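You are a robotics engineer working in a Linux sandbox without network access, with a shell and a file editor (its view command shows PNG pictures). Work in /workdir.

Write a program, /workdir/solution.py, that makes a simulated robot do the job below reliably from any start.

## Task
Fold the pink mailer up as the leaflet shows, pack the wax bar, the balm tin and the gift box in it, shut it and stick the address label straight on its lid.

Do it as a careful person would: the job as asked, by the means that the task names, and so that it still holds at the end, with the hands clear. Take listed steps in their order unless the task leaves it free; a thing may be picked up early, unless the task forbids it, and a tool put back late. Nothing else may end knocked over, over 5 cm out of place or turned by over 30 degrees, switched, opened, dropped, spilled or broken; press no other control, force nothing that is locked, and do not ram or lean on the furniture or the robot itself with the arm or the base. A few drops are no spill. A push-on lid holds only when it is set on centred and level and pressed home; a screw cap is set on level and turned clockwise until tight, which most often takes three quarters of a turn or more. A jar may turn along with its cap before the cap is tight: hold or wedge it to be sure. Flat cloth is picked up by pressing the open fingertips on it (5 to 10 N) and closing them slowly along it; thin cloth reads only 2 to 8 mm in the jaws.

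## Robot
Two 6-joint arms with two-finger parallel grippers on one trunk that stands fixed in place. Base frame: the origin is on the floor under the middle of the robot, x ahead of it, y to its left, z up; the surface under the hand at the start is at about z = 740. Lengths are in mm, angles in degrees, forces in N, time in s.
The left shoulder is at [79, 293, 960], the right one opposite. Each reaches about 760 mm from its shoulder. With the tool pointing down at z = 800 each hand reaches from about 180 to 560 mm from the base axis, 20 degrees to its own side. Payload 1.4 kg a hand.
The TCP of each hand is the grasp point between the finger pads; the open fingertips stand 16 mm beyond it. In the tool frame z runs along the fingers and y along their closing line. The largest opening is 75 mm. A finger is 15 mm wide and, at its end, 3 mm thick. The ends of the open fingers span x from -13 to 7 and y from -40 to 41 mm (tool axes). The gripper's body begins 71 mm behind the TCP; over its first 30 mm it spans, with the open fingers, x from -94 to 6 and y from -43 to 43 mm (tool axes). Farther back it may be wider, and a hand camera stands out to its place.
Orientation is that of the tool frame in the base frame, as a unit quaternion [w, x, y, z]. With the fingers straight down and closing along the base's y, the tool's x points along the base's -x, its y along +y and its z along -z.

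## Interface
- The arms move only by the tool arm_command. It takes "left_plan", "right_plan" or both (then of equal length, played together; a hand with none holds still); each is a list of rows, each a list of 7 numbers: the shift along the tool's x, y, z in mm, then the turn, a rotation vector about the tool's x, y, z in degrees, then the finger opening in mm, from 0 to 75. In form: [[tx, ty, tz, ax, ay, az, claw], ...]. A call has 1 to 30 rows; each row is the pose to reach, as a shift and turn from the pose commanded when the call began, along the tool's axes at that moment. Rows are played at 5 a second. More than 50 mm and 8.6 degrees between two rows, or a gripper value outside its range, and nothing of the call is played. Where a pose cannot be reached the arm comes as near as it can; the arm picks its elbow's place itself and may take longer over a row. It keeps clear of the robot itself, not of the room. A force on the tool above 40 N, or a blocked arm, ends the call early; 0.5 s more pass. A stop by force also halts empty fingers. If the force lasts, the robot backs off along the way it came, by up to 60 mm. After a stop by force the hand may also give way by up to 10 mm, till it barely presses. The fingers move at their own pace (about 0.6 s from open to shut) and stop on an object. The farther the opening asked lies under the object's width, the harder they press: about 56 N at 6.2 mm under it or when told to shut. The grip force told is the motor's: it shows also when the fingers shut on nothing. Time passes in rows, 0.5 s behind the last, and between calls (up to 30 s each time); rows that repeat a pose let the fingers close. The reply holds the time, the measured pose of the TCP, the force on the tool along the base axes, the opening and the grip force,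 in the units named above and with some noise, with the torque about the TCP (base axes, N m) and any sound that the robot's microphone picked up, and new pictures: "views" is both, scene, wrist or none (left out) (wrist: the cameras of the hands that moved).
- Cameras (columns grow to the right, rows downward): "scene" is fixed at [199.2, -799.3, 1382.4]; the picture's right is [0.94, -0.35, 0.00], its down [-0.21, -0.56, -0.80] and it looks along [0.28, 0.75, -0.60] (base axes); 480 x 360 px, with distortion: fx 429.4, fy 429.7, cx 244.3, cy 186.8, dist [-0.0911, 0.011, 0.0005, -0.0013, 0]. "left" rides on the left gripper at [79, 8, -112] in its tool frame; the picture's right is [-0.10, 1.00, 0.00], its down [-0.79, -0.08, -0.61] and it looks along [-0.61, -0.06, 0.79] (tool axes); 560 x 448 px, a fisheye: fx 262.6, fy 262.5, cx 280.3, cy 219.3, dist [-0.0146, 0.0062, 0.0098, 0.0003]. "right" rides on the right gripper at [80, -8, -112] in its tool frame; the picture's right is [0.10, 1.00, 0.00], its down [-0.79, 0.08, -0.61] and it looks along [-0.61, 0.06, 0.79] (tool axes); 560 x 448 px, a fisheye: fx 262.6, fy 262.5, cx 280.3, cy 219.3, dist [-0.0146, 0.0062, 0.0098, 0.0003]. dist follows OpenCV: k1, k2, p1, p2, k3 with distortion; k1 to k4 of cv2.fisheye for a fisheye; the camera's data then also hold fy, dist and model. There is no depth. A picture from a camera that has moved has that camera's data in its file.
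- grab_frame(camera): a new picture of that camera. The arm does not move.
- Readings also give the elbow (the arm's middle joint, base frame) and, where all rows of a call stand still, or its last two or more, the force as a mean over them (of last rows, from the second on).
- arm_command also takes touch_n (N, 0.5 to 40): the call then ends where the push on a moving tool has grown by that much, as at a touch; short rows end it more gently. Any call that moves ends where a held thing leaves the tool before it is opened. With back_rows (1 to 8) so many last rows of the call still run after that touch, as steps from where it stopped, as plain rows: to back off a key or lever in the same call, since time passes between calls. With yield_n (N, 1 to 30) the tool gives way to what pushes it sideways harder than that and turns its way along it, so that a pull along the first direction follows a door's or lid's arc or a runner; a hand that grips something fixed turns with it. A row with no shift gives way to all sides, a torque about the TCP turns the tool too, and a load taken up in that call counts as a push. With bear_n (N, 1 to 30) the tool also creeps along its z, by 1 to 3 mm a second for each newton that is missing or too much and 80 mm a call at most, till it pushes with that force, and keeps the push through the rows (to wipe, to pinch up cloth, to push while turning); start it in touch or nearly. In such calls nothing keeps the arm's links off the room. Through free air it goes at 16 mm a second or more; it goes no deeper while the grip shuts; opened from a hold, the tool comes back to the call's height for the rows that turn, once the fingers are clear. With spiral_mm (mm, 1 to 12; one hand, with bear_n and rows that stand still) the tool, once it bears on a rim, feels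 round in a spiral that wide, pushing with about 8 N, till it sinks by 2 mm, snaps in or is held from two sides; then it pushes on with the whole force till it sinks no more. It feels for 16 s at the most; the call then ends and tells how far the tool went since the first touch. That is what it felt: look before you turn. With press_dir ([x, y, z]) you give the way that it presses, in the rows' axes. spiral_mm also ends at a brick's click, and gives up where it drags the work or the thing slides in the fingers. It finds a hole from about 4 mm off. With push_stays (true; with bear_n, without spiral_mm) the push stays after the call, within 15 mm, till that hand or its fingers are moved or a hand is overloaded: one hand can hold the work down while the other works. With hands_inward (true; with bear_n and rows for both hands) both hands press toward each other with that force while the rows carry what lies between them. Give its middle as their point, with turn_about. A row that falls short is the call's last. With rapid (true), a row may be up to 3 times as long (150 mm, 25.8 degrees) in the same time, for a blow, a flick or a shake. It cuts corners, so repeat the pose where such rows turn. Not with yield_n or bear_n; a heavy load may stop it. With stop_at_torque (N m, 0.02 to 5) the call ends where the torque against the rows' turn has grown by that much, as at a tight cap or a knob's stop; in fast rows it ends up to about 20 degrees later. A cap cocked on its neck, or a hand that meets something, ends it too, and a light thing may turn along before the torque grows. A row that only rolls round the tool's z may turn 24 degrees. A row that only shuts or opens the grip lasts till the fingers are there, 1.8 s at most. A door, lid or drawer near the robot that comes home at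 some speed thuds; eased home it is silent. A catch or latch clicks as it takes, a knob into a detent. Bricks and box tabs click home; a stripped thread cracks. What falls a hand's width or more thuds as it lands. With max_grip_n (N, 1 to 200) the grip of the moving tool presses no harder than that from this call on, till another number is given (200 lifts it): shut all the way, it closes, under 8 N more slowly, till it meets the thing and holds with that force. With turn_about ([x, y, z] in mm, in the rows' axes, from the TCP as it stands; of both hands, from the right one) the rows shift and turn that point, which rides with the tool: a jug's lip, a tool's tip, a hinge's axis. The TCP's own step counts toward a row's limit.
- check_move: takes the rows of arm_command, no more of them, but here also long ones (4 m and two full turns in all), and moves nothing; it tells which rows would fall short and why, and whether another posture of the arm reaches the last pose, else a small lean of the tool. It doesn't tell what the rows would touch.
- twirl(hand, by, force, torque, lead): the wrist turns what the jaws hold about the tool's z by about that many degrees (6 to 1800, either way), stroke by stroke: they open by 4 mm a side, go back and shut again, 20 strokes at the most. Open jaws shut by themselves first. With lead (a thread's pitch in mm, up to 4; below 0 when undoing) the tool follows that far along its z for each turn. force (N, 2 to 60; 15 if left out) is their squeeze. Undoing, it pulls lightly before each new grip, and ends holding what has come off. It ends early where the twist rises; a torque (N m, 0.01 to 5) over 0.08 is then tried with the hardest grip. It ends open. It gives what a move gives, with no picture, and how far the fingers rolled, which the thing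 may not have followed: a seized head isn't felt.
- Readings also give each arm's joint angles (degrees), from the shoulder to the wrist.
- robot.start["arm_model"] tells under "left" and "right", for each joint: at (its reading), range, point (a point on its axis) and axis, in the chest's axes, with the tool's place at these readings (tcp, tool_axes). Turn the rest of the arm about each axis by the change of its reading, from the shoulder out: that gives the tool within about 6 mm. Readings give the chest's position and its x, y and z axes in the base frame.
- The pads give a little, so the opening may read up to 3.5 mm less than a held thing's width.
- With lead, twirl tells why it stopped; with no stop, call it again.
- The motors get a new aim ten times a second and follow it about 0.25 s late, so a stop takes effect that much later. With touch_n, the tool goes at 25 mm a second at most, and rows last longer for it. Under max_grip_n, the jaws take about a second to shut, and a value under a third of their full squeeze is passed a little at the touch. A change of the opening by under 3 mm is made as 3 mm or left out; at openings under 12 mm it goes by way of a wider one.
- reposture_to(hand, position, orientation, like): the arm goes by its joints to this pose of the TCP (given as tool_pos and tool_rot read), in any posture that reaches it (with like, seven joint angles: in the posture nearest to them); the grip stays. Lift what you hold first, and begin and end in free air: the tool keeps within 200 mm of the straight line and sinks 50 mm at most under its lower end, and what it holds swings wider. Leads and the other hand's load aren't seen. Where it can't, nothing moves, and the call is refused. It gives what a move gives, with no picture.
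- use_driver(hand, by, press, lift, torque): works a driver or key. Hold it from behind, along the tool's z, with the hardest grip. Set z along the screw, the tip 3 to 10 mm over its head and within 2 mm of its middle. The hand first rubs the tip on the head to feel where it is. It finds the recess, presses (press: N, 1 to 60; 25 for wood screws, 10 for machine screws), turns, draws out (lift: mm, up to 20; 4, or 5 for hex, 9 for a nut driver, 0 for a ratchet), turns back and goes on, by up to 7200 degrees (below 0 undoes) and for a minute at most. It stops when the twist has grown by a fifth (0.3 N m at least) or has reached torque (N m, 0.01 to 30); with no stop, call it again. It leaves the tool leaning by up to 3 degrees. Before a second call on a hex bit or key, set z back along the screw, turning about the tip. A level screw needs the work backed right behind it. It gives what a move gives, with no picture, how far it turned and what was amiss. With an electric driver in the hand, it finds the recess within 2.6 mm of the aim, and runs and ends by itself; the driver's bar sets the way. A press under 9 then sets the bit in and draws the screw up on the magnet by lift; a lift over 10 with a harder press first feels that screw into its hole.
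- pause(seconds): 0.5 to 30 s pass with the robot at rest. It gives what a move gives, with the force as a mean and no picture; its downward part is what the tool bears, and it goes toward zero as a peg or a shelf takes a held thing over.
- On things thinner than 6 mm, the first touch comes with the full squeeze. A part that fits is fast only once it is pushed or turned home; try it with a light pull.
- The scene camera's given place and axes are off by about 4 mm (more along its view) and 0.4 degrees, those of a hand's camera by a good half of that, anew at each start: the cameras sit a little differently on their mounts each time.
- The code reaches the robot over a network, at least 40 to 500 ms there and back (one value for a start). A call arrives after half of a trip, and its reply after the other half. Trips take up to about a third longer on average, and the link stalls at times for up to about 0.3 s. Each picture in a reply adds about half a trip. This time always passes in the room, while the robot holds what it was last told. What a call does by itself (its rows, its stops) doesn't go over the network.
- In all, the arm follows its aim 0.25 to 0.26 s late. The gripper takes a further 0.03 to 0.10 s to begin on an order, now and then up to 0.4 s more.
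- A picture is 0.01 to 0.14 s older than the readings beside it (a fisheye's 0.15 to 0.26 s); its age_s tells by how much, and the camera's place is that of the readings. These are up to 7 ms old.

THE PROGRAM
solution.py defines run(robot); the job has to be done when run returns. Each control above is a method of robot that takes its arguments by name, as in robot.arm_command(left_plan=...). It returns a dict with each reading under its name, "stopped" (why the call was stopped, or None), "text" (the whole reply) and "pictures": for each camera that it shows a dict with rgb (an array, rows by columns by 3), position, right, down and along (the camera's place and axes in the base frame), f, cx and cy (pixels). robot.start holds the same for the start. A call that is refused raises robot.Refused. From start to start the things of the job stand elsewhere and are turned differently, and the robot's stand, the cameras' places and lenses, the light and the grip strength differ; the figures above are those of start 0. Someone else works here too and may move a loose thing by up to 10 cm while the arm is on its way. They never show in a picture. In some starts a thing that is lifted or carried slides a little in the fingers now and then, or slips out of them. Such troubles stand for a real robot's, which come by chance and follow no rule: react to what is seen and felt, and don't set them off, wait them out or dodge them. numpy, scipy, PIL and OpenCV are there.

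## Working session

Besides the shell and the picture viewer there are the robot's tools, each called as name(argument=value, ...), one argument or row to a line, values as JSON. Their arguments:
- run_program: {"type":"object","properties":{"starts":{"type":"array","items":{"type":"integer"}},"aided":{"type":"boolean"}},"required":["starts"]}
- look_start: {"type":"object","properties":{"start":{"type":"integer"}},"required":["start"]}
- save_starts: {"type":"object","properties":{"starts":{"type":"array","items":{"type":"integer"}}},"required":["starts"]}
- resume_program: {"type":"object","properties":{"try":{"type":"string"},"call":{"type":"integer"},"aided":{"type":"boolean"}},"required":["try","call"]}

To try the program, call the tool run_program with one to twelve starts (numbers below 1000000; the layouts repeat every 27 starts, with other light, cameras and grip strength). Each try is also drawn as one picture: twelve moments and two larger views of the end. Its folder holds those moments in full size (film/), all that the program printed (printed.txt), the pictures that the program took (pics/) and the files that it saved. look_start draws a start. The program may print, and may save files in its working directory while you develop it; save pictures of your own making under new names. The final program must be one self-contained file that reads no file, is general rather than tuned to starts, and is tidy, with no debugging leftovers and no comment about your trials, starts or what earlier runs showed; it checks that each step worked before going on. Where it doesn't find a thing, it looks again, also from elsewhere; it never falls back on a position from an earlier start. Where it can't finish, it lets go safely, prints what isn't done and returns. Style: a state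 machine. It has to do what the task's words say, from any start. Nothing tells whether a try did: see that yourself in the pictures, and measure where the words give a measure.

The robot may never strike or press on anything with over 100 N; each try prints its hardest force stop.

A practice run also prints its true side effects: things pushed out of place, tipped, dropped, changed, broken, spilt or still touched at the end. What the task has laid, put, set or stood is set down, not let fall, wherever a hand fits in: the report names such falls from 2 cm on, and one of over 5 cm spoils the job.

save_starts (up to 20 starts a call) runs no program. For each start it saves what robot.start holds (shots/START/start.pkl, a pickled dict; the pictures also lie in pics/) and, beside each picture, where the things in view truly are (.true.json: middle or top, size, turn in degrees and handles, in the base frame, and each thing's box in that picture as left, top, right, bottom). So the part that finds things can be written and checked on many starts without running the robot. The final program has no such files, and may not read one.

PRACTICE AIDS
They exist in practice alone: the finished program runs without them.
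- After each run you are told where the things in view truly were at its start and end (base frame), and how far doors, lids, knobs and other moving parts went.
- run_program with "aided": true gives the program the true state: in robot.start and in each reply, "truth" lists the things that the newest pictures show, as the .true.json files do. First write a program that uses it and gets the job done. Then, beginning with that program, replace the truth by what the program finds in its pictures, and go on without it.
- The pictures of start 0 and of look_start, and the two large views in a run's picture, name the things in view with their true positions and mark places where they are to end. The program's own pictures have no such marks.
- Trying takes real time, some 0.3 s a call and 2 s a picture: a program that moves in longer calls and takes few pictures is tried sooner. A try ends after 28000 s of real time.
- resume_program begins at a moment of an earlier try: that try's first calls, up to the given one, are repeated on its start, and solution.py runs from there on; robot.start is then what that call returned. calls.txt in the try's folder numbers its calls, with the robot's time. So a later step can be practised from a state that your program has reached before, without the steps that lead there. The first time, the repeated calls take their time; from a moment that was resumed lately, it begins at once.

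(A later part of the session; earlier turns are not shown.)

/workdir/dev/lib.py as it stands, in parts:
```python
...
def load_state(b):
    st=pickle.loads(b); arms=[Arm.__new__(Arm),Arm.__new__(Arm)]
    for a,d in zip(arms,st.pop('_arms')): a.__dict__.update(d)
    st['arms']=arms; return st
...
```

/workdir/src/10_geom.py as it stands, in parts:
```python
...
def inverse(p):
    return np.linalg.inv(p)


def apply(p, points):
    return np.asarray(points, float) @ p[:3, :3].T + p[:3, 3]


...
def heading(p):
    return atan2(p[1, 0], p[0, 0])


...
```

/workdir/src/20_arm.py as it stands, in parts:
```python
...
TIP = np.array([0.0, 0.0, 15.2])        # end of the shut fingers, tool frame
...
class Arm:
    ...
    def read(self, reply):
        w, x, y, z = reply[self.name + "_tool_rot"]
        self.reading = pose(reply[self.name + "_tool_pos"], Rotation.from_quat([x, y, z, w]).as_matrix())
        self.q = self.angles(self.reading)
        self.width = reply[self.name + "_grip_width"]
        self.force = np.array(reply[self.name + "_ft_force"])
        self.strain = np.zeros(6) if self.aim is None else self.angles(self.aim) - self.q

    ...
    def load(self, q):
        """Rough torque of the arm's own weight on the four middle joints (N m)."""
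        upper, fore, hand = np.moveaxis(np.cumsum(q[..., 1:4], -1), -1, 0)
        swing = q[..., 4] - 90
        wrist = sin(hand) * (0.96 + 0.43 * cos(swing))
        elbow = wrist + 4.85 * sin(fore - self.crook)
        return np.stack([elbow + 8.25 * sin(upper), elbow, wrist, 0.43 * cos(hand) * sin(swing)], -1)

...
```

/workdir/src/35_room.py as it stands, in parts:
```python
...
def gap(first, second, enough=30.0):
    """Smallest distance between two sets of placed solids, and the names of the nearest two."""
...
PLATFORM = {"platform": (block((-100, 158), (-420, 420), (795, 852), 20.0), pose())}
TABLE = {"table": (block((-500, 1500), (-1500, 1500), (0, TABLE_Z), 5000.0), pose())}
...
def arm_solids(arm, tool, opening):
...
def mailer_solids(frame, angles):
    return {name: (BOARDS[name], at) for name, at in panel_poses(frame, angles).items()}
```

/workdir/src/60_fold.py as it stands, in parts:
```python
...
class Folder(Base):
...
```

```bash
cd /workdir && cat dev/devlib.py dev/build.py dev/dry.py dev/lib.py dev/last.sh dev/t14.py dev/t15.py; for f in exp/e9.py exp/e10.py exp/e11.py exp/e12.py exp/e13.py exp/e14.py; do echo "## $f"; cat $f; done
```

```text
# ---- development only
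import pickle, base64, zlib, time, traceback, json
np.set_printoptions(precision=1,suppress=True,linewidth=220)
_LOG=open('log.txt','w')
def log(*a):
    print(*[round(float(x),2) if isinstance(x,(float,np.floating)) else x for x in a],file=_LOG,flush=True)
NAMES={'front wall':'front','back wall':'back','lid':'lid','tuck flap':'tuck'}
for _s in('left','right'):
    for _a,_b in(('front ear',)*2,('back ear',)*2,('lid wing','wing'),('outer wall','outer'),('wall top','top'),('inner wall','inner')): NAMES[f'{_s} {_a}']=f'{_s} {_b}'
class Rec:
    def __init__(s,robot,n=0):
        s.r=robot; s.start=robot.start; s.Refused=robot.Refused; s.n=n; s.truth={}; s.ang={}; s.job=None; s.fresh=[]; s.take(robot.start); s.pics=[]
    def take(s,r):
        s.fresh=[]
        for t in r.get('truth',[]):
            s.truth[t['name']]=t; k=NAMES.get(t['name'][12:])
            if k: s.ang[k]=t['now']; s.fresh.append(k)
        for w in('front','back'):
            for k in [k for k in s.fresh if k.endswith(w+' ear')][:1]:
                if w not in s.fresh:
                    a=np.array(s.truth['pink mailer '+k]['axis'])*(1 if k[0]=='l' else -1); s.ang[w]=float(atan2(abs(a[2]),np.sign(a[0])*np.hypot(a[0],a[1]))); s.fresh.append(w); s.truth.pop(f'pink mailer {w} wall',0)
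    def __getattr__(s,n):
        def f(**kw):
            try: r=getattr(s.r,n)(**kw)
            finally: s.n+=1
            s.take(r)
            for l in r['text'].split('\n'):
                if not l.startswith(('clock','left_','right_','chest','taken')) and 'joints allow' not in l: log('  !',s.n,l)
            for c,p in r['pictures'].items():
                j=s.job
                s.pics.append(dict(n=s.n,cam=c,pic=p,truth=dict(s.truth),ang=dict(s.ang),fresh=s.fresh,state=j and pickle.dumps(state_of(j))))
            return r
        return f
def state_of(j):
    d={k:v for k,v in j.__dict__.items() if k not in('robot','left','right','arms','reply')}
    d['_arms']=[dict(a.__dict__) for a in j.arms]; return d
def mark(j,name):
    pickle.dump((j.robot.n,state_of(j),j.robot.truth,j.robot.ang),open(f'state_{name}.pkl','wb')); log('== mark',name,j.robot.n,'t',j.reply.get('clock'))
def short(k): return ''.join(w[0].upper() for w in k.split()) if ' ' in k else k
def show(j,tag='',pic=None):
    r=j.robot
    for c in (pic or '').split(): r.grab_frame(camera=c)
    m=r.truth.get('pink mailer',{}); B=inverse(j.box)
    log(f'[{r.n}]',tag,m.get('centre'),m.get('yaw',-90)+90,m.get('tilt'),' '.join(f'{short(k)}={r.ang[k]:.0f}' for k in PANELS if k in r.fresh and abs(r.ang[k])>.5),
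        '|',*[x for a in j.arms if moved(a) for x in (a.name[0],apply(B@a.tool,TIP),apply(B@a.tool,TIP)-apply(B@a.goal,TIP),'F',B[:3,:3]@a.force,f'w{a.width}')])
def run(robot):
    t0=time.time()
    if RESUME:
        n,st,truth,ang=pickle.loads(zlib.decompress(base64.b64decode(RESUME))); rec=Rec(robot,n); rec.truth={**truth,**rec.truth}; rec.ang={**ang,**rec.ang}
        j=Job.__new__(Job); j.arms=[Arm.__new__(Arm),Arm.__new__(Arm)]; j.left,j.right=j.arms
        for a,d in zip(j.arms,st.pop('_arms')): a.__dict__.update(d)
        j.__dict__.update(st); j.robot=rec; j.reply=robot.start
    else:
        rec=Rec(robot); j=Job(rec)
    rec.job=j
    try: experiment(j)
    except Exception: log("".join(l for l in traceback.format_exc().splitlines(True) if "~~" not in l and "^^" not in l)); print("CRASH")
    mark(j,'end'); log('real',time.time()-t0,'cpu',time.process_time(),'pics',len(rec.pics))
    pickle.dump(rec.pics,open('pics.pkl','wb'))
_LAST={}; DRY=0
def moved(a):
    p=np.r_[apply(a.tool,TIP),a.aim[:3,3],a.width]; m=np.abs(p-_LAST.get(a.name,0)).max()>1.5
    if m: _LAST[a.name]=p
    return m
class Aided:
    """truth in place of the tracker"""
    verbose=1; clicks=0
    def roomiest(j,arm,way,*ch):
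        try: b=super().roomiest(arm,way,*ch)
        except Trouble:
            for c in list(itertools.product(*ch))[:4]: log('   ',c,why(j,arm,way(*c)))
            raise
        w=why(j,arm,way(*b)); nm=way.__qualname__.split('.')[1]
        if (w and w[0][0]<6) or (nm!='reach' and b!=tuple(c[0] for c in ch)): log('   ',nm,b,w)
        return b
    def observe(j,*arms,tag=''):
        r=j.robot; seen={}
        for a in arms:
            j.look(a); seen.update({k:t for n,t in r.truth.items() for k in [NAMES.get(n[12:])] if k in r.fresh})
        if not arms: seen={k:t for n,t in r.truth.items() for k in [NAMES.get(n[12:])] if k in r.fresh}
        j.angles.update({k:t['now'] for k,t in seen.items()})
        j.angles.update({k:r.ang[k] for k in('front','back')})
        for k,t in seen.items():
            par=PANELS[k][0]
            if par not in seen and par[-5:]=='outer' and len(seen)>2:
                B=true_box({n:u for n,u in seen.items() if not(n.startswith(par[:-5]) and n[-3:] in('top','ner'))},j.angles); q=apply(inverse(B),t['pivot'])
                j.angles[par]=r.ang[par]=atan2(q[2]-1.5,abs(q[1])-93.3); log('  (derived',par,j.angles[par])
        if not hasattr(j,'gauge'): j.gauge=j.box0@inverse(true_box({NAMES[n[12:]]:t for n,t in j.true0.items() if n[12:] in NAMES},{}))
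        if len(seen)>2: j.box=j.gauge@true_box(seen,j.angles)
        log(f'[{r.n}] seen',tag,j.box[:2,3],heading(j.box),' '.join(f'{short(k)}={j.angles[k]:.0f}' for k in PANELS if (k in seen or k in('front','back')) and abs(j.angles[k])>.5))
    def true_at(j,name):
        t=j.robot.truth[name]; return j.gauge@on_table(*t['centre'][:2],t['yaw'],t['foot_top_z'][0])
    def wares(j):
        for w in WARES: a=inverse(j.box)@j.true_at(w.name); log('    ',w.name,a[:3,3],heading(a),j.robot.truth[w.name]['tilt'])
    def note(j,tag=''):
        tag=I(tag) if isinstance(tag,tuple) and not isinstance(tag[0],str) else tag
        r=j.robot; B=inverse(j.box); last=_LAST.setdefault('ang',{}); ch=[k for k in PANELS if k in r.fresh and abs(r.ang[k]-last.get(k,0))>1]; last.update({k:r.ang[k] for k in ch})
        m=r.truth.get('pink mailer',{}); m=(m.get('centre'),m.get('yaw',-90)+90,m.get('tilt'))
        log(f'[{r.n}]',tag,*(m if m!=_LAST.get('m') else ()),' '.join(f'{short(k)}={r.ang[k]:.0f}' for k in ch),'|',
            *[x for a in j.arms if moved(a) for x in (a.name[0],I(apply(B@a.tool,TIP)),I(apply(B@a.tool,TIP)-apply(B@a.goal,TIP)),'F'+I(B[:3,:3]@a.force),f'w{a.width:.0f}')]); _LAST['m']=m
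def I(v): return '('+','.join(str(int(round(x))) for x in v)+')'
def true_box(seen,angles):
    P=panel_poses(pose(),angles); a=[];b=[]
    for k,t in seen.items():
        _,p,ax,o=PANELS[k]; p=p.copy()
        if 'ear' in k: p[0]=89*np.sign(o[0,0])
        if 'wing' in k: p[0]=175
        a.append(apply(P[k],p)[:2]); b.append(t['pivot'][:2])
    a,b=np.array(a)@[1,1j],np.array(b)@[1,1j]; w=np.sum((b-b.mean())*np.conj(a-a.mean())); w/=abs(w); c=b.mean()-w*a.mean()
    return on_table(c.real,c.imag,np.angle(w,deg=True))
def why(j,arm,stops):
    an=dict(j.angles); op=arm.opening; o=j.other(arm); out=[]
    for i,s in enumerate(stops):
        an.update(s.angles); op=op if s.opening is None else s.opening; S=arm_solids(arm,s.tool,op); M=mailer_solids(j.box,an); F={k:S.pop(k) for k in list(S) if k[:3] in('tip','fin')}
        q=arm.motor_angles(s.tool); e=np.r_[np.minimum(q-arm.limits[:,0],arm.limits[:,1]-q),q[2]-arm.crook-14]
        g1=gap({**S,**F},{**{'o '+k:v for k,v in arm_solids(o,o.goal,o.opening).items()},**PLATFORM}); g2=gap(S,{**M,**TABLE,**j.things}); g3=gap(F,{**{k:v for k,v in M.items() if k not in s.angles and apply(v[1],v[0].middle)[2]>745},**j.things})
        out+=[(round(3*(e.min()-3)),'joint',int(e.argmin()),i),(round(g1[0]-8),*g1[1:],i),(round(g2[0]),*g2[1:],i),(round(g3[0]+6),*g3[1:],i)]
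    seen={}
    for x in sorted(out,key=lambda x:x[0]): seen.setdefault(x[1:3],x)
    return [x for x in seen.values() if x[0]<12][:3]
Arm.held={}
#!/usr/bin/env python3
# build.py experiment.py [run mark]
import sys,glob,base64,zlib,pickle
src=''.join(open(f).read() for f in sorted(glob.glob('/workdir/src/*.py')))
res=None
if len(sys.argv)>2:
    b=open(glob.glob(f'/workdir/runs/{sys.argv[2]}*/state_{sys.argv[3]}.pkl')[0],'rb').read(); res=base64.b64encode(zlib.compress(b)).decode(); print('resume at call',pickle.loads(b)[0])
open('/workdir/solution.py','w').write(src+open('/workdir/dev/devlib.py').read()+f'RESUME={res!r}\n'+open(sys.argv[1]).read())
compile(open('/workdir/solution.py').read(),'solution.py','exec')
# dry.py exp.py [x y yaw]...: kinematic run with clearances
exec(open('/workdir/dev/lib.py').read())
class Aided:
    reply={}; clicks=0
    def observe(j,*a,**k): j.note('seen '+k.get('tag',''))
    def note(j,tag=''):
        w=j.worst
        old=j.__dict__.setdefault('told',set()); new={(k,round(v[0]/2),*v[1:-1]):f'{k} {v[0]:.0f} '+'/'.join(map(str,v[1:])) for k,v in w.items() if v[0]<LIM[k]}
        if set(new)-old: print(f'{str(tag):16s}','; '.join(t for k,t in new.items() if k not in old))
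        old|=set(new)
        j.worst={}
    def check(j,angles=(),tag=''):
        S={a:arm_solids(a,a.goal,a.opening) for a in j.arms}; M=mailer_solids(j.box,j.angles)
        def up(k,v):
            if v[0]<j.worst.get(k,(99,))[0]: j.worst[k]=(*v,tag)
        up('hands',gap(*S.values()))
        for a,s in S.items():
            n=a.name[0]; q=a.wanted; e=np.r_[np.minimum(q-a.limits[:,0],a.limits[:,1]-q),q[2]-a.crook-14]; up('joint',(e.min(),n,e.argmin()))
            up('room',(*gap({k:v for k,v in s.items() if 'tip' not in k},{**PLATFORM,**TABLE,**j.things}),n))
            up('card',(*gap({k:v for k,v in s.items() if 'tip' not in k and 'finger' not in k},M),n))
            up('finger',(*gap({k:v for k,v in s.items() if 'tip' in k or 'finger' in k},{k:v for k,v in M.items() if k not in angles and k not in j.touch.get(a,()) and v[1][2,2]<.999}),n))
    def together(j,ways,stride=20.,twist=5.,**o):
        for i,stops in enumerate(zip(*ways.values())):
            stops=[s if isinstance(s,Stop) else Stop(s) for s in stops]; st=[(a.goal,a.opening) for a in ways]; a0=dict(j.angles); an={k:v for s in stops for k,v in s.angles.items()}
            for a,s in zip(ways,stops): j.touch[a]=list(s.angles)
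            n=max(max(np.linalg.norm(d[:3])/20,np.linalg.norm(d[3:])/10,1) for (g,_),s in zip(st,stops) for d in [difference(g,s.tool)])
            for p in steps(0,1,1/n):
                for a,s,(g,w) in zip(ways,stops,st):
                    a.q=a.wanted=a.motor_angles(between(g,s.tool,p)); a.width=a.opening=w if s.opening is None else w+(s.opening-w)*p; a.push=np.array(s.push,float)
                for k,v in an.items(): j.angles[k]=a0.get(k,0)+(v-a0.get(k,0))*p
                j.check(an,f'{i}')
    def drive(j,plans,openings=None,pushes=None,**o):
        for a,w in (openings or {}).items(): a.width=a.opening=np.atleast_1d(w)[-1]
        for i in range(max([len(r) for r in plans.values()],default=0))[::-3][::-1]:
            for a,r in plans.items(): a.q=a.wanted=r[i]; j.touch[a]=()
            j.check(tag='swing')
    def roomiest(j,arm,way,*ch):
        try: b=super().roomiest(arm,way,*ch)
        except Trouble:
            for c in list(itertools.product(*ch))[:12]: print('   ',c,why(j,arm,way(*c)))
            raise
        w=why(j,arm,way(*b)); nm=way.__qualname__.split('.')[1]
        if (w and w[0][0]<8) or (nm!='reach' and b!=tuple(c[0] for c in ch)): print('   ',nm,b,w)
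        return b
    def true_at(j,name): return on_table(*{'wax bar':(500,320,-90,744),'balm tin':(410,315,0,744),'gift box':(600,325,0,744),'address label':(439,-390,-100,815)}[name])
    def wares(j): pass
    def look(j,a): pass
    def call(j,*a,**k): return dict(text='',stopped=None)
    def reposture(j,a,t): a.q=a.wanted=a.motor_angles(t)
def mark(j,n): j.note('mark '+n)
def show(j,tag='',pic=None): j.note(tag)
Arm.learn_friction=lambda *a:None
LIM=dict(hands=15,joint=8,room=10,card=8,finger=3); VERB=0; DRY=1; log=lambda *a:None
exec(open(sys.argv[1]).read())
v=[float(x) for x in sys.argv[2:]] or [400,-40,0]
for x,y,yaw in np.reshape(v,(-1,3)):
    print('=====',x,y,yaw)
    n,st,truth,ang=pickle.load(open('/workdir/runs/018_start13/state_cal.pkl','rb')); st=load_state(pickle.dumps(st))
    j=Job.__new__(Job); j.__dict__.update(st); j.left,j.right=j.arms; j.box=on_table(x,y,yaw); j.worst={}; j.touch={}
    j.things={'feeder':(block((-30,200),(-440,-320),(0,75)),j.box),'items':(block((-100,200),(275,350),(0,23)),j.box)}
    for a in j.arms: a.strain*=0
    try: experiment(j); j.note('end')
    except Trouble as e: print(e)
import glob,pickle,sys
exec(''.join(open(f).read() for f in sorted(glob.glob('/workdir/src/*.py'))))
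np.set_printoptions(precision=1,suppress=True,linewidth=200)
log=print
def load_state(b):
    st=pickle.loads(b); arms=[Arm.__new__(Arm),Arm.__new__(Arm)]
    for a,d in zip(arms,st.pop('_arms')): a.__dict__.update(d)
    st['arms']=arms; return st
def pics(run): return pickle.load(open(glob.glob(f'/workdir/runs/{run}*/pics.pkl')[0],'rb'))
def view_of(p):
    st=load_state(p['state']); v=View(p['pic'])
    if p['cam']!='scene':
        a=st['arms'][p['cam']=='right']; v.pose=a.tool@a.true_mount; v.arm=a; v.opening=a.width; v.q=a.q; v.slack=a.slack
    return v,st
def draw_solids(im,v,solids,col,s=1):
    for n,(so,at) in solids.items():
        p=apply(at,so.points); k=apply(inverse(v.pose),p)[:,2]>5
        if k.sum()<3: continue
        h=cv2.convexHull(((v.project(p[k])+.5)*s-.5).astype(np.float32)); cv2.polylines(im,[np.round(h).astype(np.int32)],True,col,1,cv2.LINE_AA)
def bright(v,s=1,g=.6): return cv2.resize((255*(v.rgb/255)**g).astype(np.uint8),None,fx=s,fy=s,interpolation=cv2.INTER_CUBIC)
def save(ims,cols=3,f='/workdir/v/a.png'):
    h=max(i.shape[0] for i in ims); w=max(i.shape[1] for i in ims); W=np.zeros((h*-(-len(ims)//cols),w*min(cols,len(ims)),3),np.uint8)
    for k,i in enumerate(ims): W[h*(k//cols):h*(k//cols)+i.shape[0],w*(k%cols):w*(k%cols)+i.shape[1]]=i
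    cv2.imwrite(f,W[...,::-1])
def why(j,arm,stops):
    an=dict(j.angles); op=arm.opening; o=j.other(arm); out=[]
    for i,s in enumerate(stops):
        an.update(s.angles); op=op if s.opening is None else s.opening; S=arm_solids(arm,s.tool,op); M=mailer_solids(j.box,an); F={k:S.pop(k) for k in list(S) if k[:3] in('tip','fin')}
        q=arm.motor_angles(s.tool); e=np.r_[np.minimum(q-arm.limits[:,0],arm.limits[:,1]-q),q[2]-arm.crook-14]
        g1=gap({**S,**F},{**{'o '+k:v for k,v in arm_solids(o,o.goal,o.opening).items()},**PLATFORM}); g2=gap(S,{**M,**TABLE,**j.things}); g3=gap(F,{**{k:v for k,v in M.items() if k not in s.angles and apply(v[1],v[0].middle)[2]>745},**j.things})
        out+=[(round(3*(e.min()-3)),'joint',int(e.argmin()),i),(round(g1[0]-8),*g1[1:],i),(round(g2[0]),*g2[1:],i),(round(g3[0]+6),*g3[1:],i)]
    seen={}
    for x in sorted(out,key=lambda x:x[0]): seen.setdefault(x[1:3],x)
    return [x for x in seen.values() if x[0]<12][:3]
Arm.held={}
#!/bin/bash
# last.sh [npics cols scale]
d=$(ls -d /workdir/runs/* | tail -1); grep -v "^roomiest.* 1[12]\.[0-9]*$" $d/log.txt | cut -c1-230
[ -n "$1" ] && python3 /workdir/dev/mont.py /workdir/v/a.png ${2:-3} ${3:-1} $(ls $d/pics/*.png | tail -$1)
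exec(open('/workdir/dev/lib.py').read())
P=pics(sys.argv[1]); print([(i,p['n'],p['cam'][0]) for i,p in enumerate(P)])
s=float(sys.argv[2])
save([bright(View(P[int(i)]['pic']),s,.85)[::-1,::-1] for i in sys.argv[4:]],int(sys.argv[3]))
exec(open('/workdir/dev/lib.py').read())
P=pics('041')
for p in P[17:24]: print(p['n'],p['truth']['pink mailer']['centre'],p['truth']['pink mailer']['yaw'])
v,st=view_of(P[20]); j=Folder.__new__(Folder); j.__dict__.update(st); L,R=j.left,j.right=j.arms
for dz in(0,-20,-40,-60,-85):
    S=arm_solids(L,shift(z=dz)@L.tool,51); M=mailer_solids(j.box,j.angles)
    print(dz,[(round(g[0]),*g[1:]) for k in S for g in [gap({k:S[k]},M,20)] if g[1]])
## exp/e9.py
class Job(Aided,Folder): pass
def experiment(j):
    L,R=j.arms
    if not DRY:
        j.things={}; j.drag(on_table(400,j.box[1,3],0)); log(j.box[:2,3],heading(j.box)); j.observe(L,R)
    j.swing({R:j.hand((-60,-150,120),45,20)})
    j.pin(L,45,60,90,45); j.observe(L); mark(j,'pinned')
    j.raise_front(R); j.observe(R,L); mark(j,'front')
    j.sweep(R,'right front ear',-85,51.7,135); j.observe(R,L); mark(j,'fr')
    j.fold_flat_ear(R); j.unpin(L); j.reach(L,j.hand((-20,170,110),-70,20),75); j.observe(L); mark(j,'ear')
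    for top in (48,71):
        stop=j.heave_back(R,top); j.observe(L); rest=springs_back_to(top)
        j.move(R,*[stop(w,0,3) for w in steps(top,rest,10)]); j.grip(R,36); j.angles['back']=rest; j.move(R,R.goal@shift(z=-50)); j.observe(R,L)
    mark(j,'back')
    j.pin(R,5,95,0,20); j.sweep(L,'left front ear',-85,51.7,135);  j.observe(L,R); j.sweep(L,'left back ear',85,51.7,135);  j.observe(L,R); mark(j,'ears')
## exp/e10.py
class Job(Aided,Folder): pass
def experiment(j):
    L,R=j.arms
    if DRY:
        j.angles={'front':72,'right front ear':72,'right back ear':72}; j.reposture(L,j.hand((-20,170,110),-70,20)); j.reposture(R,j.hand((77,-93,33),0,20))
    j.move(R,R.goal@shift(z=-40))
    j.take_ear(R); j.heave(R,25); j.observe(L)
    j.sweep(L,'left front ear',-85,51.7,135,6)
    j.sweep(L,'left back ear',85,51.7,135,6)
    j.heave(R,min(R.lead+46,50)); j.observe(L); mark(j,'ears')
    j.raise_side(L); j.observe(L)
    j.take_ear(L); j.carry(on_table(410,j.box[1,3]+50,0)); j.let_go(R); j.observe(R,L); mark(j,'over')
    j.raise_side(R); j.heave(L,min(L.lead+54,88)); j.observe(R); mark(j,'sides')
    j.clamp_ears(R); j.let_go(L); j.observe(L,R); mark(j,'clamped')
    j.roll_side(L); j.observe(L); mark(j,'left')
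    j.let_go(R); j.observe(R); j.roll_side(R); j.observe(R); mark(j,'right')
    j.let_go(R); j.let_go(L); j.observe(L,R)
## exp/e11.py
class Job(Aided,Folder):
    def fine(j,t):
        if not DRY: R=j.right; log(t,[j.robot.ang['right '+k] for k in('outer','top','inner')],R.force,R.width,j.reply['right_grip_force'],apply(inverse(j.box)@R.tool,TIP))
def experiment(j):
    L,R=j.arms
    if DRY:
        j.angles={k:90 for k in PANELS if 'ear' in k or k in('front','back','left outer','left top','left inner')}; j.angles.update({'right outer':26})
        j.reposture(L,j.hand((5,90,40),0,48)); L.opening=9; j.reposture(R,j.hand((-20,-88,55),0,29)); R.opening=36
    j.roll_side(R)
    j.let_go(R); j.observe(R,L); mark(j,'folded')
## exp/e12.py
class Job(Aided,Packer): pass
def experiment(j):
    L,R=j.arms
    if DRY:
        j.angles={k:90 for k in PANELS if k not in('lid','tuck','left wing','right wing')}; j.things.pop('items')
        j.reposture(L,j.hand((5,90,40),0,48)); L.opening=9; j.reposture(R,j.hand((0,-88,50),0,48)); R.opening=36
    j.move(R,R.goal@shift(z=-45)); j.lean_lid(R); j.let_go(L);  j.reach(R,j.reachable(R,j.hand((-20,-190,160),75,30)),75); j.observe(R,L); mark(j,'open')
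    for w in WARES:
        j.put(w,j.pick(w,j.true_at(w.name))); j.observe(R,L); j.wares()
    mark(j,'packed')
## exp/e13.py
class Job(Aided,Closer): pass
def experiment(j):
    L,R=j.arms
    if DRY:
        j.angles={k:90 for k in PANELS if k not in('lid','tuck','left wing','right wing')}; j.things.pop('items'); j.angles['lid']=-26
        j.reposture(L,j.hand((0,40,95),-90,23)); L.opening=56; j.reposture(R,j.reachable(R,j.hand((-20,-190,160),75,30))); R.opening=75
    if DRY: j.hold_wall(L); j.crease_tuck(R); j.let_go(L); j.observe(R,L); mark(j,'tuck')
    j.fold_wings(); mark(j,'wings')
    j.let_go(L,14,30); j.observe(L); j.let_go(R,14,30); j.observe(R); j.call('pause',seconds=20); j.observe(R,L)
## exp/e14.py
class Job(Aided,Closer): pass
def experiment(j):
    L,R=j.arms
    for f in(6,8,10,13):
        j.insist(j.arms,-Z,f); j.note(f)
    j.look(L); j.look(R); j.call('pause',seconds=5); mark(j,'wings')
    j.let_go(L,14,30); j.observe(L); j.let_go(R,14,30); j.observe(R); j.call('pause',seconds=20); j.observe(R,L)
```

```bash
cd /workdir && ls runs/045_start13 runs/045_start13/* | head -60; cat runs/045_start13/log.txt | tail -30
```

```text
runs/045_start13/calls.txt
runs/045_start13/film.png
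runs/045_start13/log.txt
runs/045_start13/pics.pkl
runs/045_start13/printed.txt
runs/045_start13/solution.py
runs/045_start13/state_end.pkl

runs/045_start13:
calls.txt
film
film.png
log.txt
pics.pkl
printed.txt
solution.py
state_end.pkl

runs/045_start13/film:
00_701s.png
01_701s.png
02_701s.png
03_743s.png
04_743s.png
05_743s.png
06_743s.png
07_743s.png
08_743s.png
09_750s.png
10_750s.png
11_750s.png
[314] 6 [403.0, -3.0, 741.0] -3.0 0 front=89 lid=26 LFE=90 LW=92 LO=90 LT=88 LI=91 RW=93 RO=90 RT=88 RI=92 | l (-14,78,105) (6,-2,15) F(-2,1,8) w2 r (-14,-77,105) (5,3,15) F(1,0,10) w2
[315] 8 [403.0, -3.0, 742.0] -3.0 0  | l (-13,79,105) (6,-2,15) F(-1,0,10) w2 r (-14,-78,105) (6,3,15) F(-2,1,15) w2
[316] 10  | l (-14,77,106) (6,-3,15) F(-1,1,11) w2 r (-14,-78,105) (6,2,15) F(-1,0,14) w2
  ! 317 right hand out of reach, approached as far as the arm can: row 1 (row 1: the arm would meet the robot's body; short by 5.0 mm and 1.0 degrees)
Traceback (most recent call last):
  File "solution.py", line 1416, in run
    try: experiment(j)
  File "solution.py", line 1487, in experiment
    j.insist(j.arms,-Z,f); j.note(f)
  File "solution.py", line 834, in insist
    self.drive({}, pushes={arm: arm.push + np.outer(steps(0, force, 1), direction) for arm, force in more.items()})
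  File "solution.py", line 786, in drive
    raise (Slipped if slipped else Trouble)(f"the arm was stopped: {why}")
<run_path>.Trouble: the arm was stopped: out of reach

== mark end 319 t 749.8
real 17.57 cpu 0.84 pics 0
```

View /workdir/runs/045_start13/film.png

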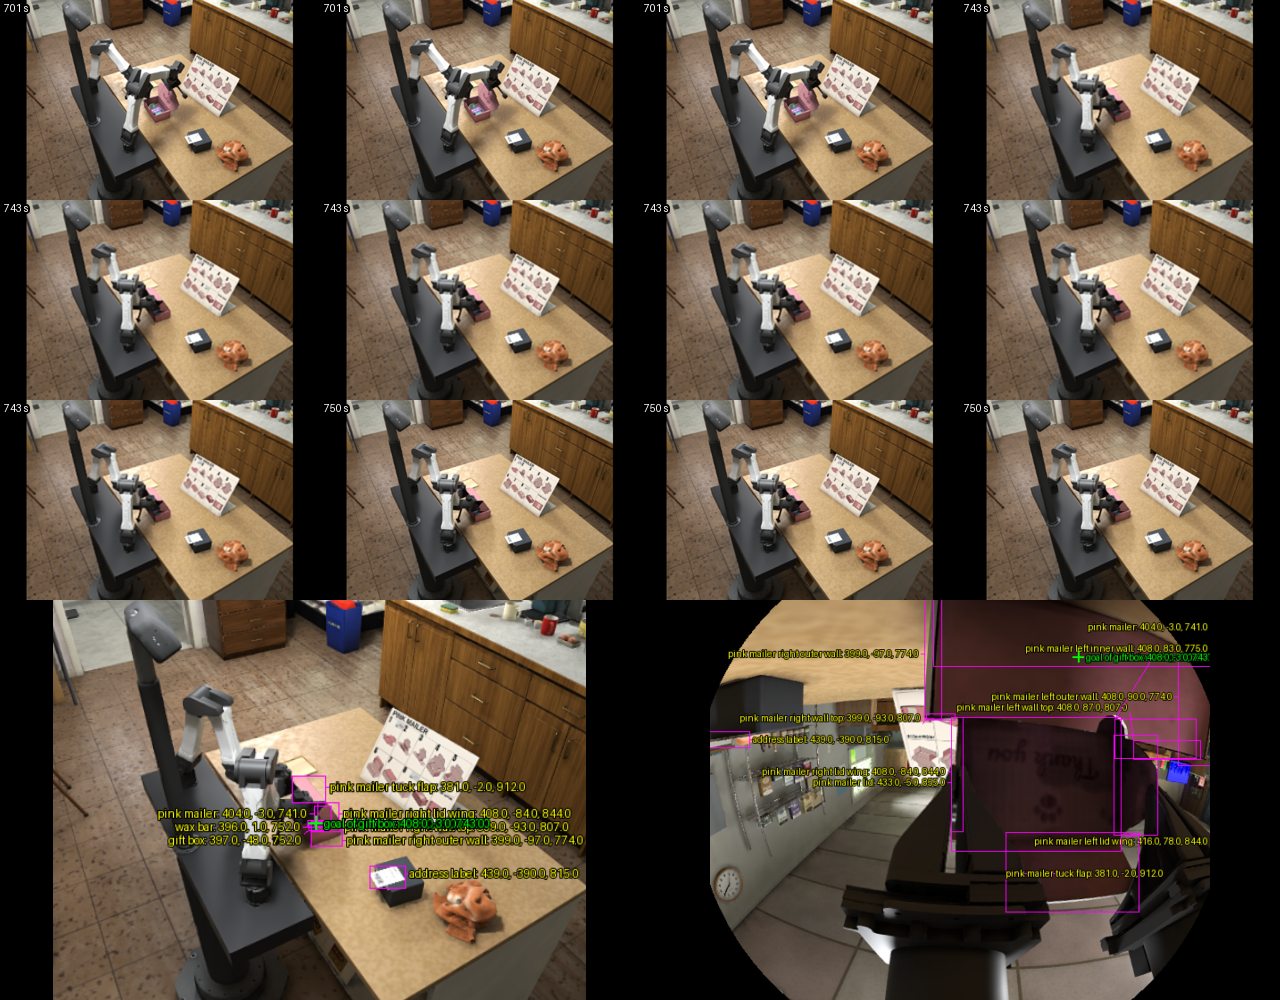

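```bash
cd /workdir && cat > dev/t16.py <<'E'
exec(open('/workdir/dev/lib.py').read())
n,st,truth,ang=pickle.load(open(glob.glob('/workdir/runs/044*/state_wings.pkl')[0],'rb')); st=load_state(pickle.dumps(st))
j=Folder.__new__(Folder); j.__dict__.update(st); L,R=j.left,j.right=j.arms
print({k:round(v) for k,v in ang.items()}); print(j.box[:3,3],heading(j.box))
M=mailer_solids(j.box,ang)
for a in (L,R):
    S=arm_solids(a,a.tool,a.width)
    print(a.name,a.q,a.strain,apply(inverse(j.box)@a.tool,TIP),(inverse(j.box)@a.tool)[:3,2])
    for k in S:
        print('  ',k,[(round(g[0]),g[2]) for m in M for g in [gap({k:S[k]},{m:M[m]},15)] if g[1]], gap({k:S[k]},{**PLATFORM,**TABLE}))
for m in ('left wing','right wing'):
    print(m,[(round(g[0],1),g[2]) for k in M if k!=m for g in [gap({k:M[k]},{m:M[m]},6)] if g[1]])
for k,t in truth.items():
    if 'wing' in k or 'lid' in k or 'wall top' in k or 'inner' in k: print(t)
E
python3 dev/t16.py; cat runs/044*/log.txt | cut -c1-200
```

```text
{'left inner': 91, 'left top': 88, 'left front ear': 90, 'left outer': 90, 'left back ear': 90, 'right inner': 92, 'front': 89, 'right top': 88, 'right front ear': 90, 'right outer': 90, 'right back ear': 90, 'back': 89, 'left wing': 92, 'lid': 25, 'tuck': 49, 'right wing': 93}
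[403.9   0.7 740. ] -3.1429118293054885
left [ 51.3  19.1 150.4 -51.3 135.5  28.2] [ 0.2  2.5  1.3  5.2 -1.9  1.7] [-14.1  78.3 105.1] [ 1.   0.  -0.3]
   knuckles [(14, 'tuck')] (30.0, None, None)
   plate [] (30.0, None, None)
   motor [] (30.0, None, None)
   camera [] (30.0, None, None)
   tip 1 [(-2, 'left wing')] (30.0, None, None)
   finger 1 [(11, 'tuck'), (10, 'left wing')] (30.0, None, None)
   tip -1 [(1, 'left wing')] (30.0, None, None)
   finger -1 [(4, 'tuck'), (10, 'left wing')] (30.0, None, None)
   wrist [] (30.0, None, None)
   wrist motor [] (30.0, None, None)
   forearm [] (30.0, None, None)
right [ 55.6  18.8 146.9 -41.  145.4  27.7] [ 0.4  2.6  1.5  4.1 -2.8  1.3] [-13.5 -78.7 104.8] [ 0.9 -0.  -0.3]
   knuckles [(13, 'tuck')] (30.0, None, None)
   plate [] (30.0, None, None)
   motor [] (30.0, None, None)
   camera [] (30.0, None, None)
   tip 1 [(0, 'right wing')] (30.0, None, None)
   finger 1 [(3, 'tuck'), (9, 'right wing')] (30.0, None, None)
   tip -1 [(-1, 'right wing')] (30.0, None, None)
   finger -1 [(11, 'tuck'), (9, 'right wing')] (30.0, None, None)
   wrist [] (30.0, None, None)
   wrist motor [] (30.0, None, None)
   forearm [] (30.0, None, None)
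left wing [(np.float64(1.6), 'left wing'), (np.float64(-1.5), 'left wing'), (np.float64(4.6), 'left wing'), (np.float64(5.2), 'left wing'), (np.float64(3.6), 'left wing'), (np.float64(2.2), 'left wing')]
right wing [(np.float64(1.6), 'right wing'), (np.float64(-1.4), 'right wing'), (np.float64(4.6), 'right wing'), (np.float64(5.2), 'right wing'), (np.float64(3.6), 'right wing'), (np.float64(2.2), 'right wing')]
{'name': 'pink mailer left inner wall', 'centre': [408.0, 83.0, 775.0], 'handles': [[407.0, 83.0, 750.0]], 'moves': 'turns', 'axis': [1.0, -0.05, 0.0], 'pivot': [408.0, 84.0, 807.0], 'now': 91.0, 'shut_open': [90.0, 0.0]}
{'name': 'pink mailer left wall top', 'centre': [408.0, 87.0, 807.0], 'moves': 'turns', 'axis': [1.0, -0.05, 0.0], 'pivot': [408.0, 91.0, 807.0], 'now': 88.3, 'shut_open': [90.0, 0.0]}
{'name': 'pink mailer right inner wall', 'centre': [399.0, -89.0, 775.0], 'handles': [[399.0, -89.0, 751.0]], 'moves': 'turns', 'axis': [-1.0, 0.05, 0.0], 'pivot': [399.0, -90.0, 807.0], 'now': 91.5, 'shut_open': [90.0, 0.0]}
{'name': 'pink mailer right wall top', 'centre': [399.0, -93.0, 807.0], 'moves': 'turns', 'axis': [-1.0, 0.05, 0.0], 'pivot': [399.0, -97.0, 807.0], 'now': 87.8, 'shut_open': [90.0, 0.0]}
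{'name': 'pink mailer left lid wing', 'centre': [416.0, 78.0, 845.0], 'handles': [[390.0, 78.0, 844.0]], 'moves': 'turns', 'axis': [-0.45, 0.02, 0.89], 'pivot': [439.0, 77.0, 854.0], 'now': 91.6, 'shut_open': [90.0, 0.0]}
{'name': 'pink mailer lid', 'centre': [434.0, -5.0, 856.0], 'moves': 'turns', 'axis': [-0.05, -1.0, 0.0], 'pivot': [459.0, -6.0, 806.0], 'now': 25.4, 'shut_open': [90.0, 0.0]}
{'name': 'pink mailer right lid wing', 'centre': [409.0, -84.0, 845.0], 'handles': [[382.0, -82.0, 844.0]], 'moves': 'turns', 'axis': [0.45, -0.02, -0.89], 'pivot': [431.0, -86.0, 854.0], 'now': 92.8, 'shut_open': [90.0, 0.0]}
[306] astride [404.0, -4.0, 741.0] -3.0 0 lid=-29 tuck=49 LW=-2 LO=90 LT=88 LI=91 RW=-1 RO=90 RT=88 RI=92 | l (96,123,123) (-3,0,-3) F(-1,1,1) w20 r (96,-122,123) (-2,0,-3) F(0,0,1) w20
[307] turned [410.0, -4.0, 742.0] -3.0 0 LW=90 RW=90 | l (58,80,147) (0,-1,0) F(-2,2,-2) w2 r (57,-80,146) (-1,1,-1) F(-1,-2,-1) w2
[308] raised [406.0, -4.0, 741.0] -3.0 0 front=89 lid=11 LFE=90 RW=91 | l (1,80,122) (-4,-1,-5) F(0,0,4) w2 r (2,-80,122) (-3,0,-5) F(0,-1,2) w2
[309] ('lowered', 21.6, 22.1) [404.0, -3.0, 741.0] -3.0 0 lid=13 | l (-3,80,121) (0,0,1) F(0,-1,6) w2 r (-2,-80,121) (1,1,1) F(1,-1,3) w2
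[310] ('lowered', 19.0, 19.8) [403.0, -3.0, 741.0] -3.0 0 lid=19 | l (-9,80,113) (1,0,3) F(0,0,5) w2 r (-9,-80,113) (1,1,2) F(1,1,5) w2
[311] ('lowered', 19.4, 19.2) lid=24 | l (-13,79,107) (2,-1,6) F(-1,0,4) w2 r (-12,-79,107) (3,1,6) F(0,1,6) w2
[312] ('lowered', 19.3, 19.5) lid=25 LW=92 RW=93 | l (-14,78,105) (5,-2,15) F(-1,0,7) w2 r (-14,-78,105) (6,2,15) F(0,1,7) w2
== mark wings 313 t 742.6
  (derived left outer 89.67
[317] seen  [403.5   0.3] -2.83 front=89 back=89 lid=26 tuck=44 LFE=90 LW=84 LT=88 LI=91 RW=93 RO=90 RT=88 RI=92
[321] seen  [404.2   0.6] -2.93 front=89 back=89 lid=2 LW=53 LO=90 LT=88 LI=91 RW=54 RO=90 RT=88 RI=92
[324] seen  [404.2   0.6] -2.93 front=89 back=89 lid=2 LW=53 LO=90 LT=88 LI=91 RW=54 RO=90 RT=88 RI=92
== mark end 324 t 774.4
real 102.17 cpu 1.93 pics 4
```

```bash
cd /workdir && for f in exp/e5.py exp/e6.py exp/e7.py exp/e8.py; do echo "## $f"; cut -c1-220 $f; done; ls runs | tr '\n' ' '
```

```text
## exp/e5.py
Job=Base
def experiment(j):
    L,R=j.arms
    B=j.box; H=lambda *a,**k:B@hand_pose(*a,**k); V=lambda *v:B[:3,:3]@v
    P=lambda a,r,lean=-45,at=(0,20,16):H((5,93.3+r*cos(a),r*sin(a)),0,0,lean,at=at)
    j.move(L,P(45,126),P(48,112),stride=5); j.move(L,P(30,112),P(15,115),P(5,115),P(5,150),stride=12); j.grip(L,0)
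    j.move(R,H((0,-30,15),90,20),H((0,-85,15),90,30),H((0,-85,-1),90,30)); j.press(R,-12*Z)
    Q=lambda a,r:P(a,r,np.interp(a,[100,150],[-45,-15]),(0,0,16))
    j.move(L,Q(2,150),Q(3,110),Q(20,90),Q(35,70),Q(50,50),stride=12); last=50; show(j,50)
    for top,wait in ((96,0),(96,0),(96,8),(96,30),(145,10),(145,30)):
        j.move(L,*[Q(a,50) for a in steps(last,top,10)],stride=12)
        if wait: j.call('pause',seconds=wait)
        show(j,f'to {top} {wait}')
        last=50 if top<100 else 70; j.move(L,*[Q(a,50) for a in steps(top,last,10)],B@shift(y=25)@inverse(B)@Q(last,50),stride=12); show(j,f'back {last}')
    for i in range(1): j.call('pause',seconds=20); show(j,'wait')
## exp/e6.py
Job=Base
def experiment(j):
    j.find_mailer(); j.calibrate(); L,R=j.arms
    c=j.box[:3,3]
    j.swing({a:j.reachable(a,hand_pose(c+(70,a.side*330,130),0,10)) for a in j.arms},{L:75,R:75})
    for a in j.arms: j.look(a)
    j.swing({a:j.rest_pose(a) for a in j.arms}); j.box0=j.box; j.true0=dict(j.robot.truth); mark(j,'cal')
## exp/e7.py
class Job(Aided,Folder): pass
def experiment(j):
    L,R=j.arms
    frame,side=j.crease('front',45,-90)
    def arc(a,r,rock,lean,radial,tang,twist=0,w=60):
        out=np.array([0,side*cos(a),sin(a)]); nrm=np.array([0,-side*sin(a),cos(a)])
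        return Stop(frame@pose(r*out+CARD/2*(Z-nrm))@turn(Z,side*twist)@turn(X,-side*lean)@hand_pose((0,0,0),0,rock,0,(-6,side*w/2,15.2)),w,frame[:3,:3]@(tang*nrm-radial*out),{'front':a})
    def edge():
        a=j.robot.ang['front']; T=inverse(L.tool@shift(y=side*L.width/2))@panel_poses(j.box,{'front':a})['front']; p,q=apply(T,[(-121.5,0,0),(-121.5,90,0)])
        P=panel_poses(j.box,{'front':a})['front'][:3,:3]
        log('   ',a,[(p+(q-p)*(x-p[0])/(q-p)[0])[1:] for x in (-6,6)],'F',-L.force@P)
    edge()
    for a in ((7,65,25,30,6,2,8),(9,65,35,30,6,2,8),(9,65,35,38,6,2,8),(12,65,35,38,6,3,8),(16,65,35,38,6,3,8),(20,65,35,38,6,3,8),(25,64,35,38,5,3,8),(35,62,30,38,4,3,4),(45,60,20,38,3,3),(65,52,10,25,0,3,0,30),(90,50,0
        j.move(L,arc(*a),stride=6); edge()
        if j.robot.ang['front']<2: return
    j.call('pause',seconds=5); j.observe(R); j.look(L); edge()
    for a in (125,105,85,65): j.move(L,arc(a,50,0,10,0,0,0,20),stride=8); edge()
    j.move(L,shift(z=60)@L.goal); j.observe(L); mark(j,'front')
## exp/e8.py
class Job(Aided,Folder): pass
def experiment(j):
    L,R=j.arms
    G={a:hand_pose((30,a.side*85,CARD),-a.side*45,25) for a in j.arms}
    j.swing({a:j.box@shift(z=50)@G[a] for a in G},{L:0,R:0}); j.observe(R)
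    j.together({a:[j.box@G[a]] for a in G}); j.drive({},pushes={a:np.linspace(a.push,-4*Z,4) for a in G}); j.note('down')
    B=j.box
    for d in ((30,0,0),(60,0,0),(60,0,12),(60,30,12),(0,30,12),(0,-20,12)):
        T=shift(*d[:2])@B@turn(Z,d[2])
        j.together({a:[Stop(T@G[a],push=-4*Z)] for a in G},stride=8,twist=2); j.note(d)
        log('   tips',*[apply(a.tool,TIP) for a in G]); j.observe(); log('   on card',*[apply(inverse(j.box)@a.tool,TIP) for a in G])
002_start0 003_start0 003_start1 003_start2 004_start0 004_start13 005_start13 006_start13 007_start13 008_start13 009_start13 010_start13 011_start13 012_start13 013_start13 014_start13 015_start13 016_start13 017_start13 018_start0 018_start13 018_start15 018_start16 019_start13 020_start13 021_start13 022_start13 023_start13 024_start13 025_start13 026_start13 027_start13 028_start13 029_start13 030_start13 031_start13 032_start13 033_start13 034_start13 035_start13 036_start13 037_start13 038_start13 039_start13 040_start13 041_start13 042_start13 043_start13 044_start13 045_start13 
```

```bash
cd /workdir && f=$(grep -l "to 96 30" runs/*/log.txt runs/*/printed.txt 2>/dev/null | tail -1); echo $f; cut -c1-200 $f
```

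```text
runs/017_start13/log.txt
[65] 50 [380.0, -39.0, 742.0] -10.0 0 LO=51 LT=7 LI=6 | l [  2.8 129.6  40.6] [0.8 4.2 2.3] F [1.2 1.7 0.6] w0.0 r [ -0.8 -87.3   1.2] [-0.8 -2.3  2.2] F [-1.6 -1.8 18. ] w69.9
[66] to 96 0 [381.0, -39.0, 742.0] -10.0 0 LO=90 | l [ 1.1 94.6 48.1] [-0.9  6.5 -1.6] F [ 1.5  1.8 -0.6] w0.0
[67] back 50 [381.0, -39.0, 742.0] -10.0 0 LO=48 LT=1 LI=1 | l [  1.4 150.   37. ] [-0.6 -0.4 -1.3] F [-2.2 -0.4  0.6] w0.0
[68] to 96 0 [381.0, -39.0, 742.0] -10.0 0 LO=92 LT=1 LI=1 | l [ 0.9 92.7 48.8] [-1.1  4.6 -1. ] F [ 2.7  2.5 -0.4] w0.0
[69] back 50 [381.0, -39.0, 742.0] -10.0 0 LO=48 LT=1 LI=1 | l [  2.1 151.3  37.4] [ 0.1  0.9 -0.9] F [-2.5 -0.3  1.1] w0.0
[71] to 96 8 [381.0, -39.0, 742.0] -11.0 0 LO=92 LT=1 LI=1 | l [ 1.8 92.4 48.8] [-0.2  4.3 -0.9] F [ 1.5  2.  -0.9] w0.0
[72] back 50 [381.0, -39.0, 742.0] -11.0 0 LO=51 LT=1 LI=1 | l [  1.3 151.5  36.4] [-0.7  1.1 -1.9] F [-1.5 -0.5  1.3] w0.0
[74] to 96 30 [381.0, -39.0, 742.0] -11.0 0 LO=93 LT=1 LI=1 | l [ 1.  91.6 49. ] [-1.   3.5 -0.7] F [ 1.8  1.9 -1.2] w0.0
[75] back 50 [381.0, -39.0, 742.0] -11.0 0 LO=52 LT=1 LI=1 | l [  1.8 151.3  37.7] [-0.2  0.8 -0.6] F [-2.1 -0.5  1. ] w0.0
[77] to 145 10 [381.0, -39.0, 741.0] -11.0 0 LO=139 LT=1 LI=1 | l [ 2.5 53.2 34.6] [0.5 0.8 5.9] F [-2.6  2.6  3.6] w0.0
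[78] back 70 [381.0, -39.0, 742.0] -11.0 0 LO=82 LT=1 LI=1 | l [  1.3 136.   46.6] [-0.7  0.6 -0.3] F [-3.1 -1.3 -0.2] w0.0
[80] to 145 30 [381.0, -39.0, 741.0] -11.0 0 LO=139 LT=1 LI=1 | l [ 3.1 53.1 35.5] [1.1 0.8 6.8] F [-1.9  1.5  2.5] w0.0
[81] back 70 [381.0, -39.0, 742.0] -11.0 0 LO=82 LT=1 LI=1 | l [  1.3 135.8  46.2] [-0.7  0.4 -0.8] F [-2.6 -0.8  1.1] w0.0
[82] wait [381.0, -39.0, 742.0] -11.0 0 LO=82 LT=1 LI=1 |
real 225.38 cpu 0.58 pics 0
```

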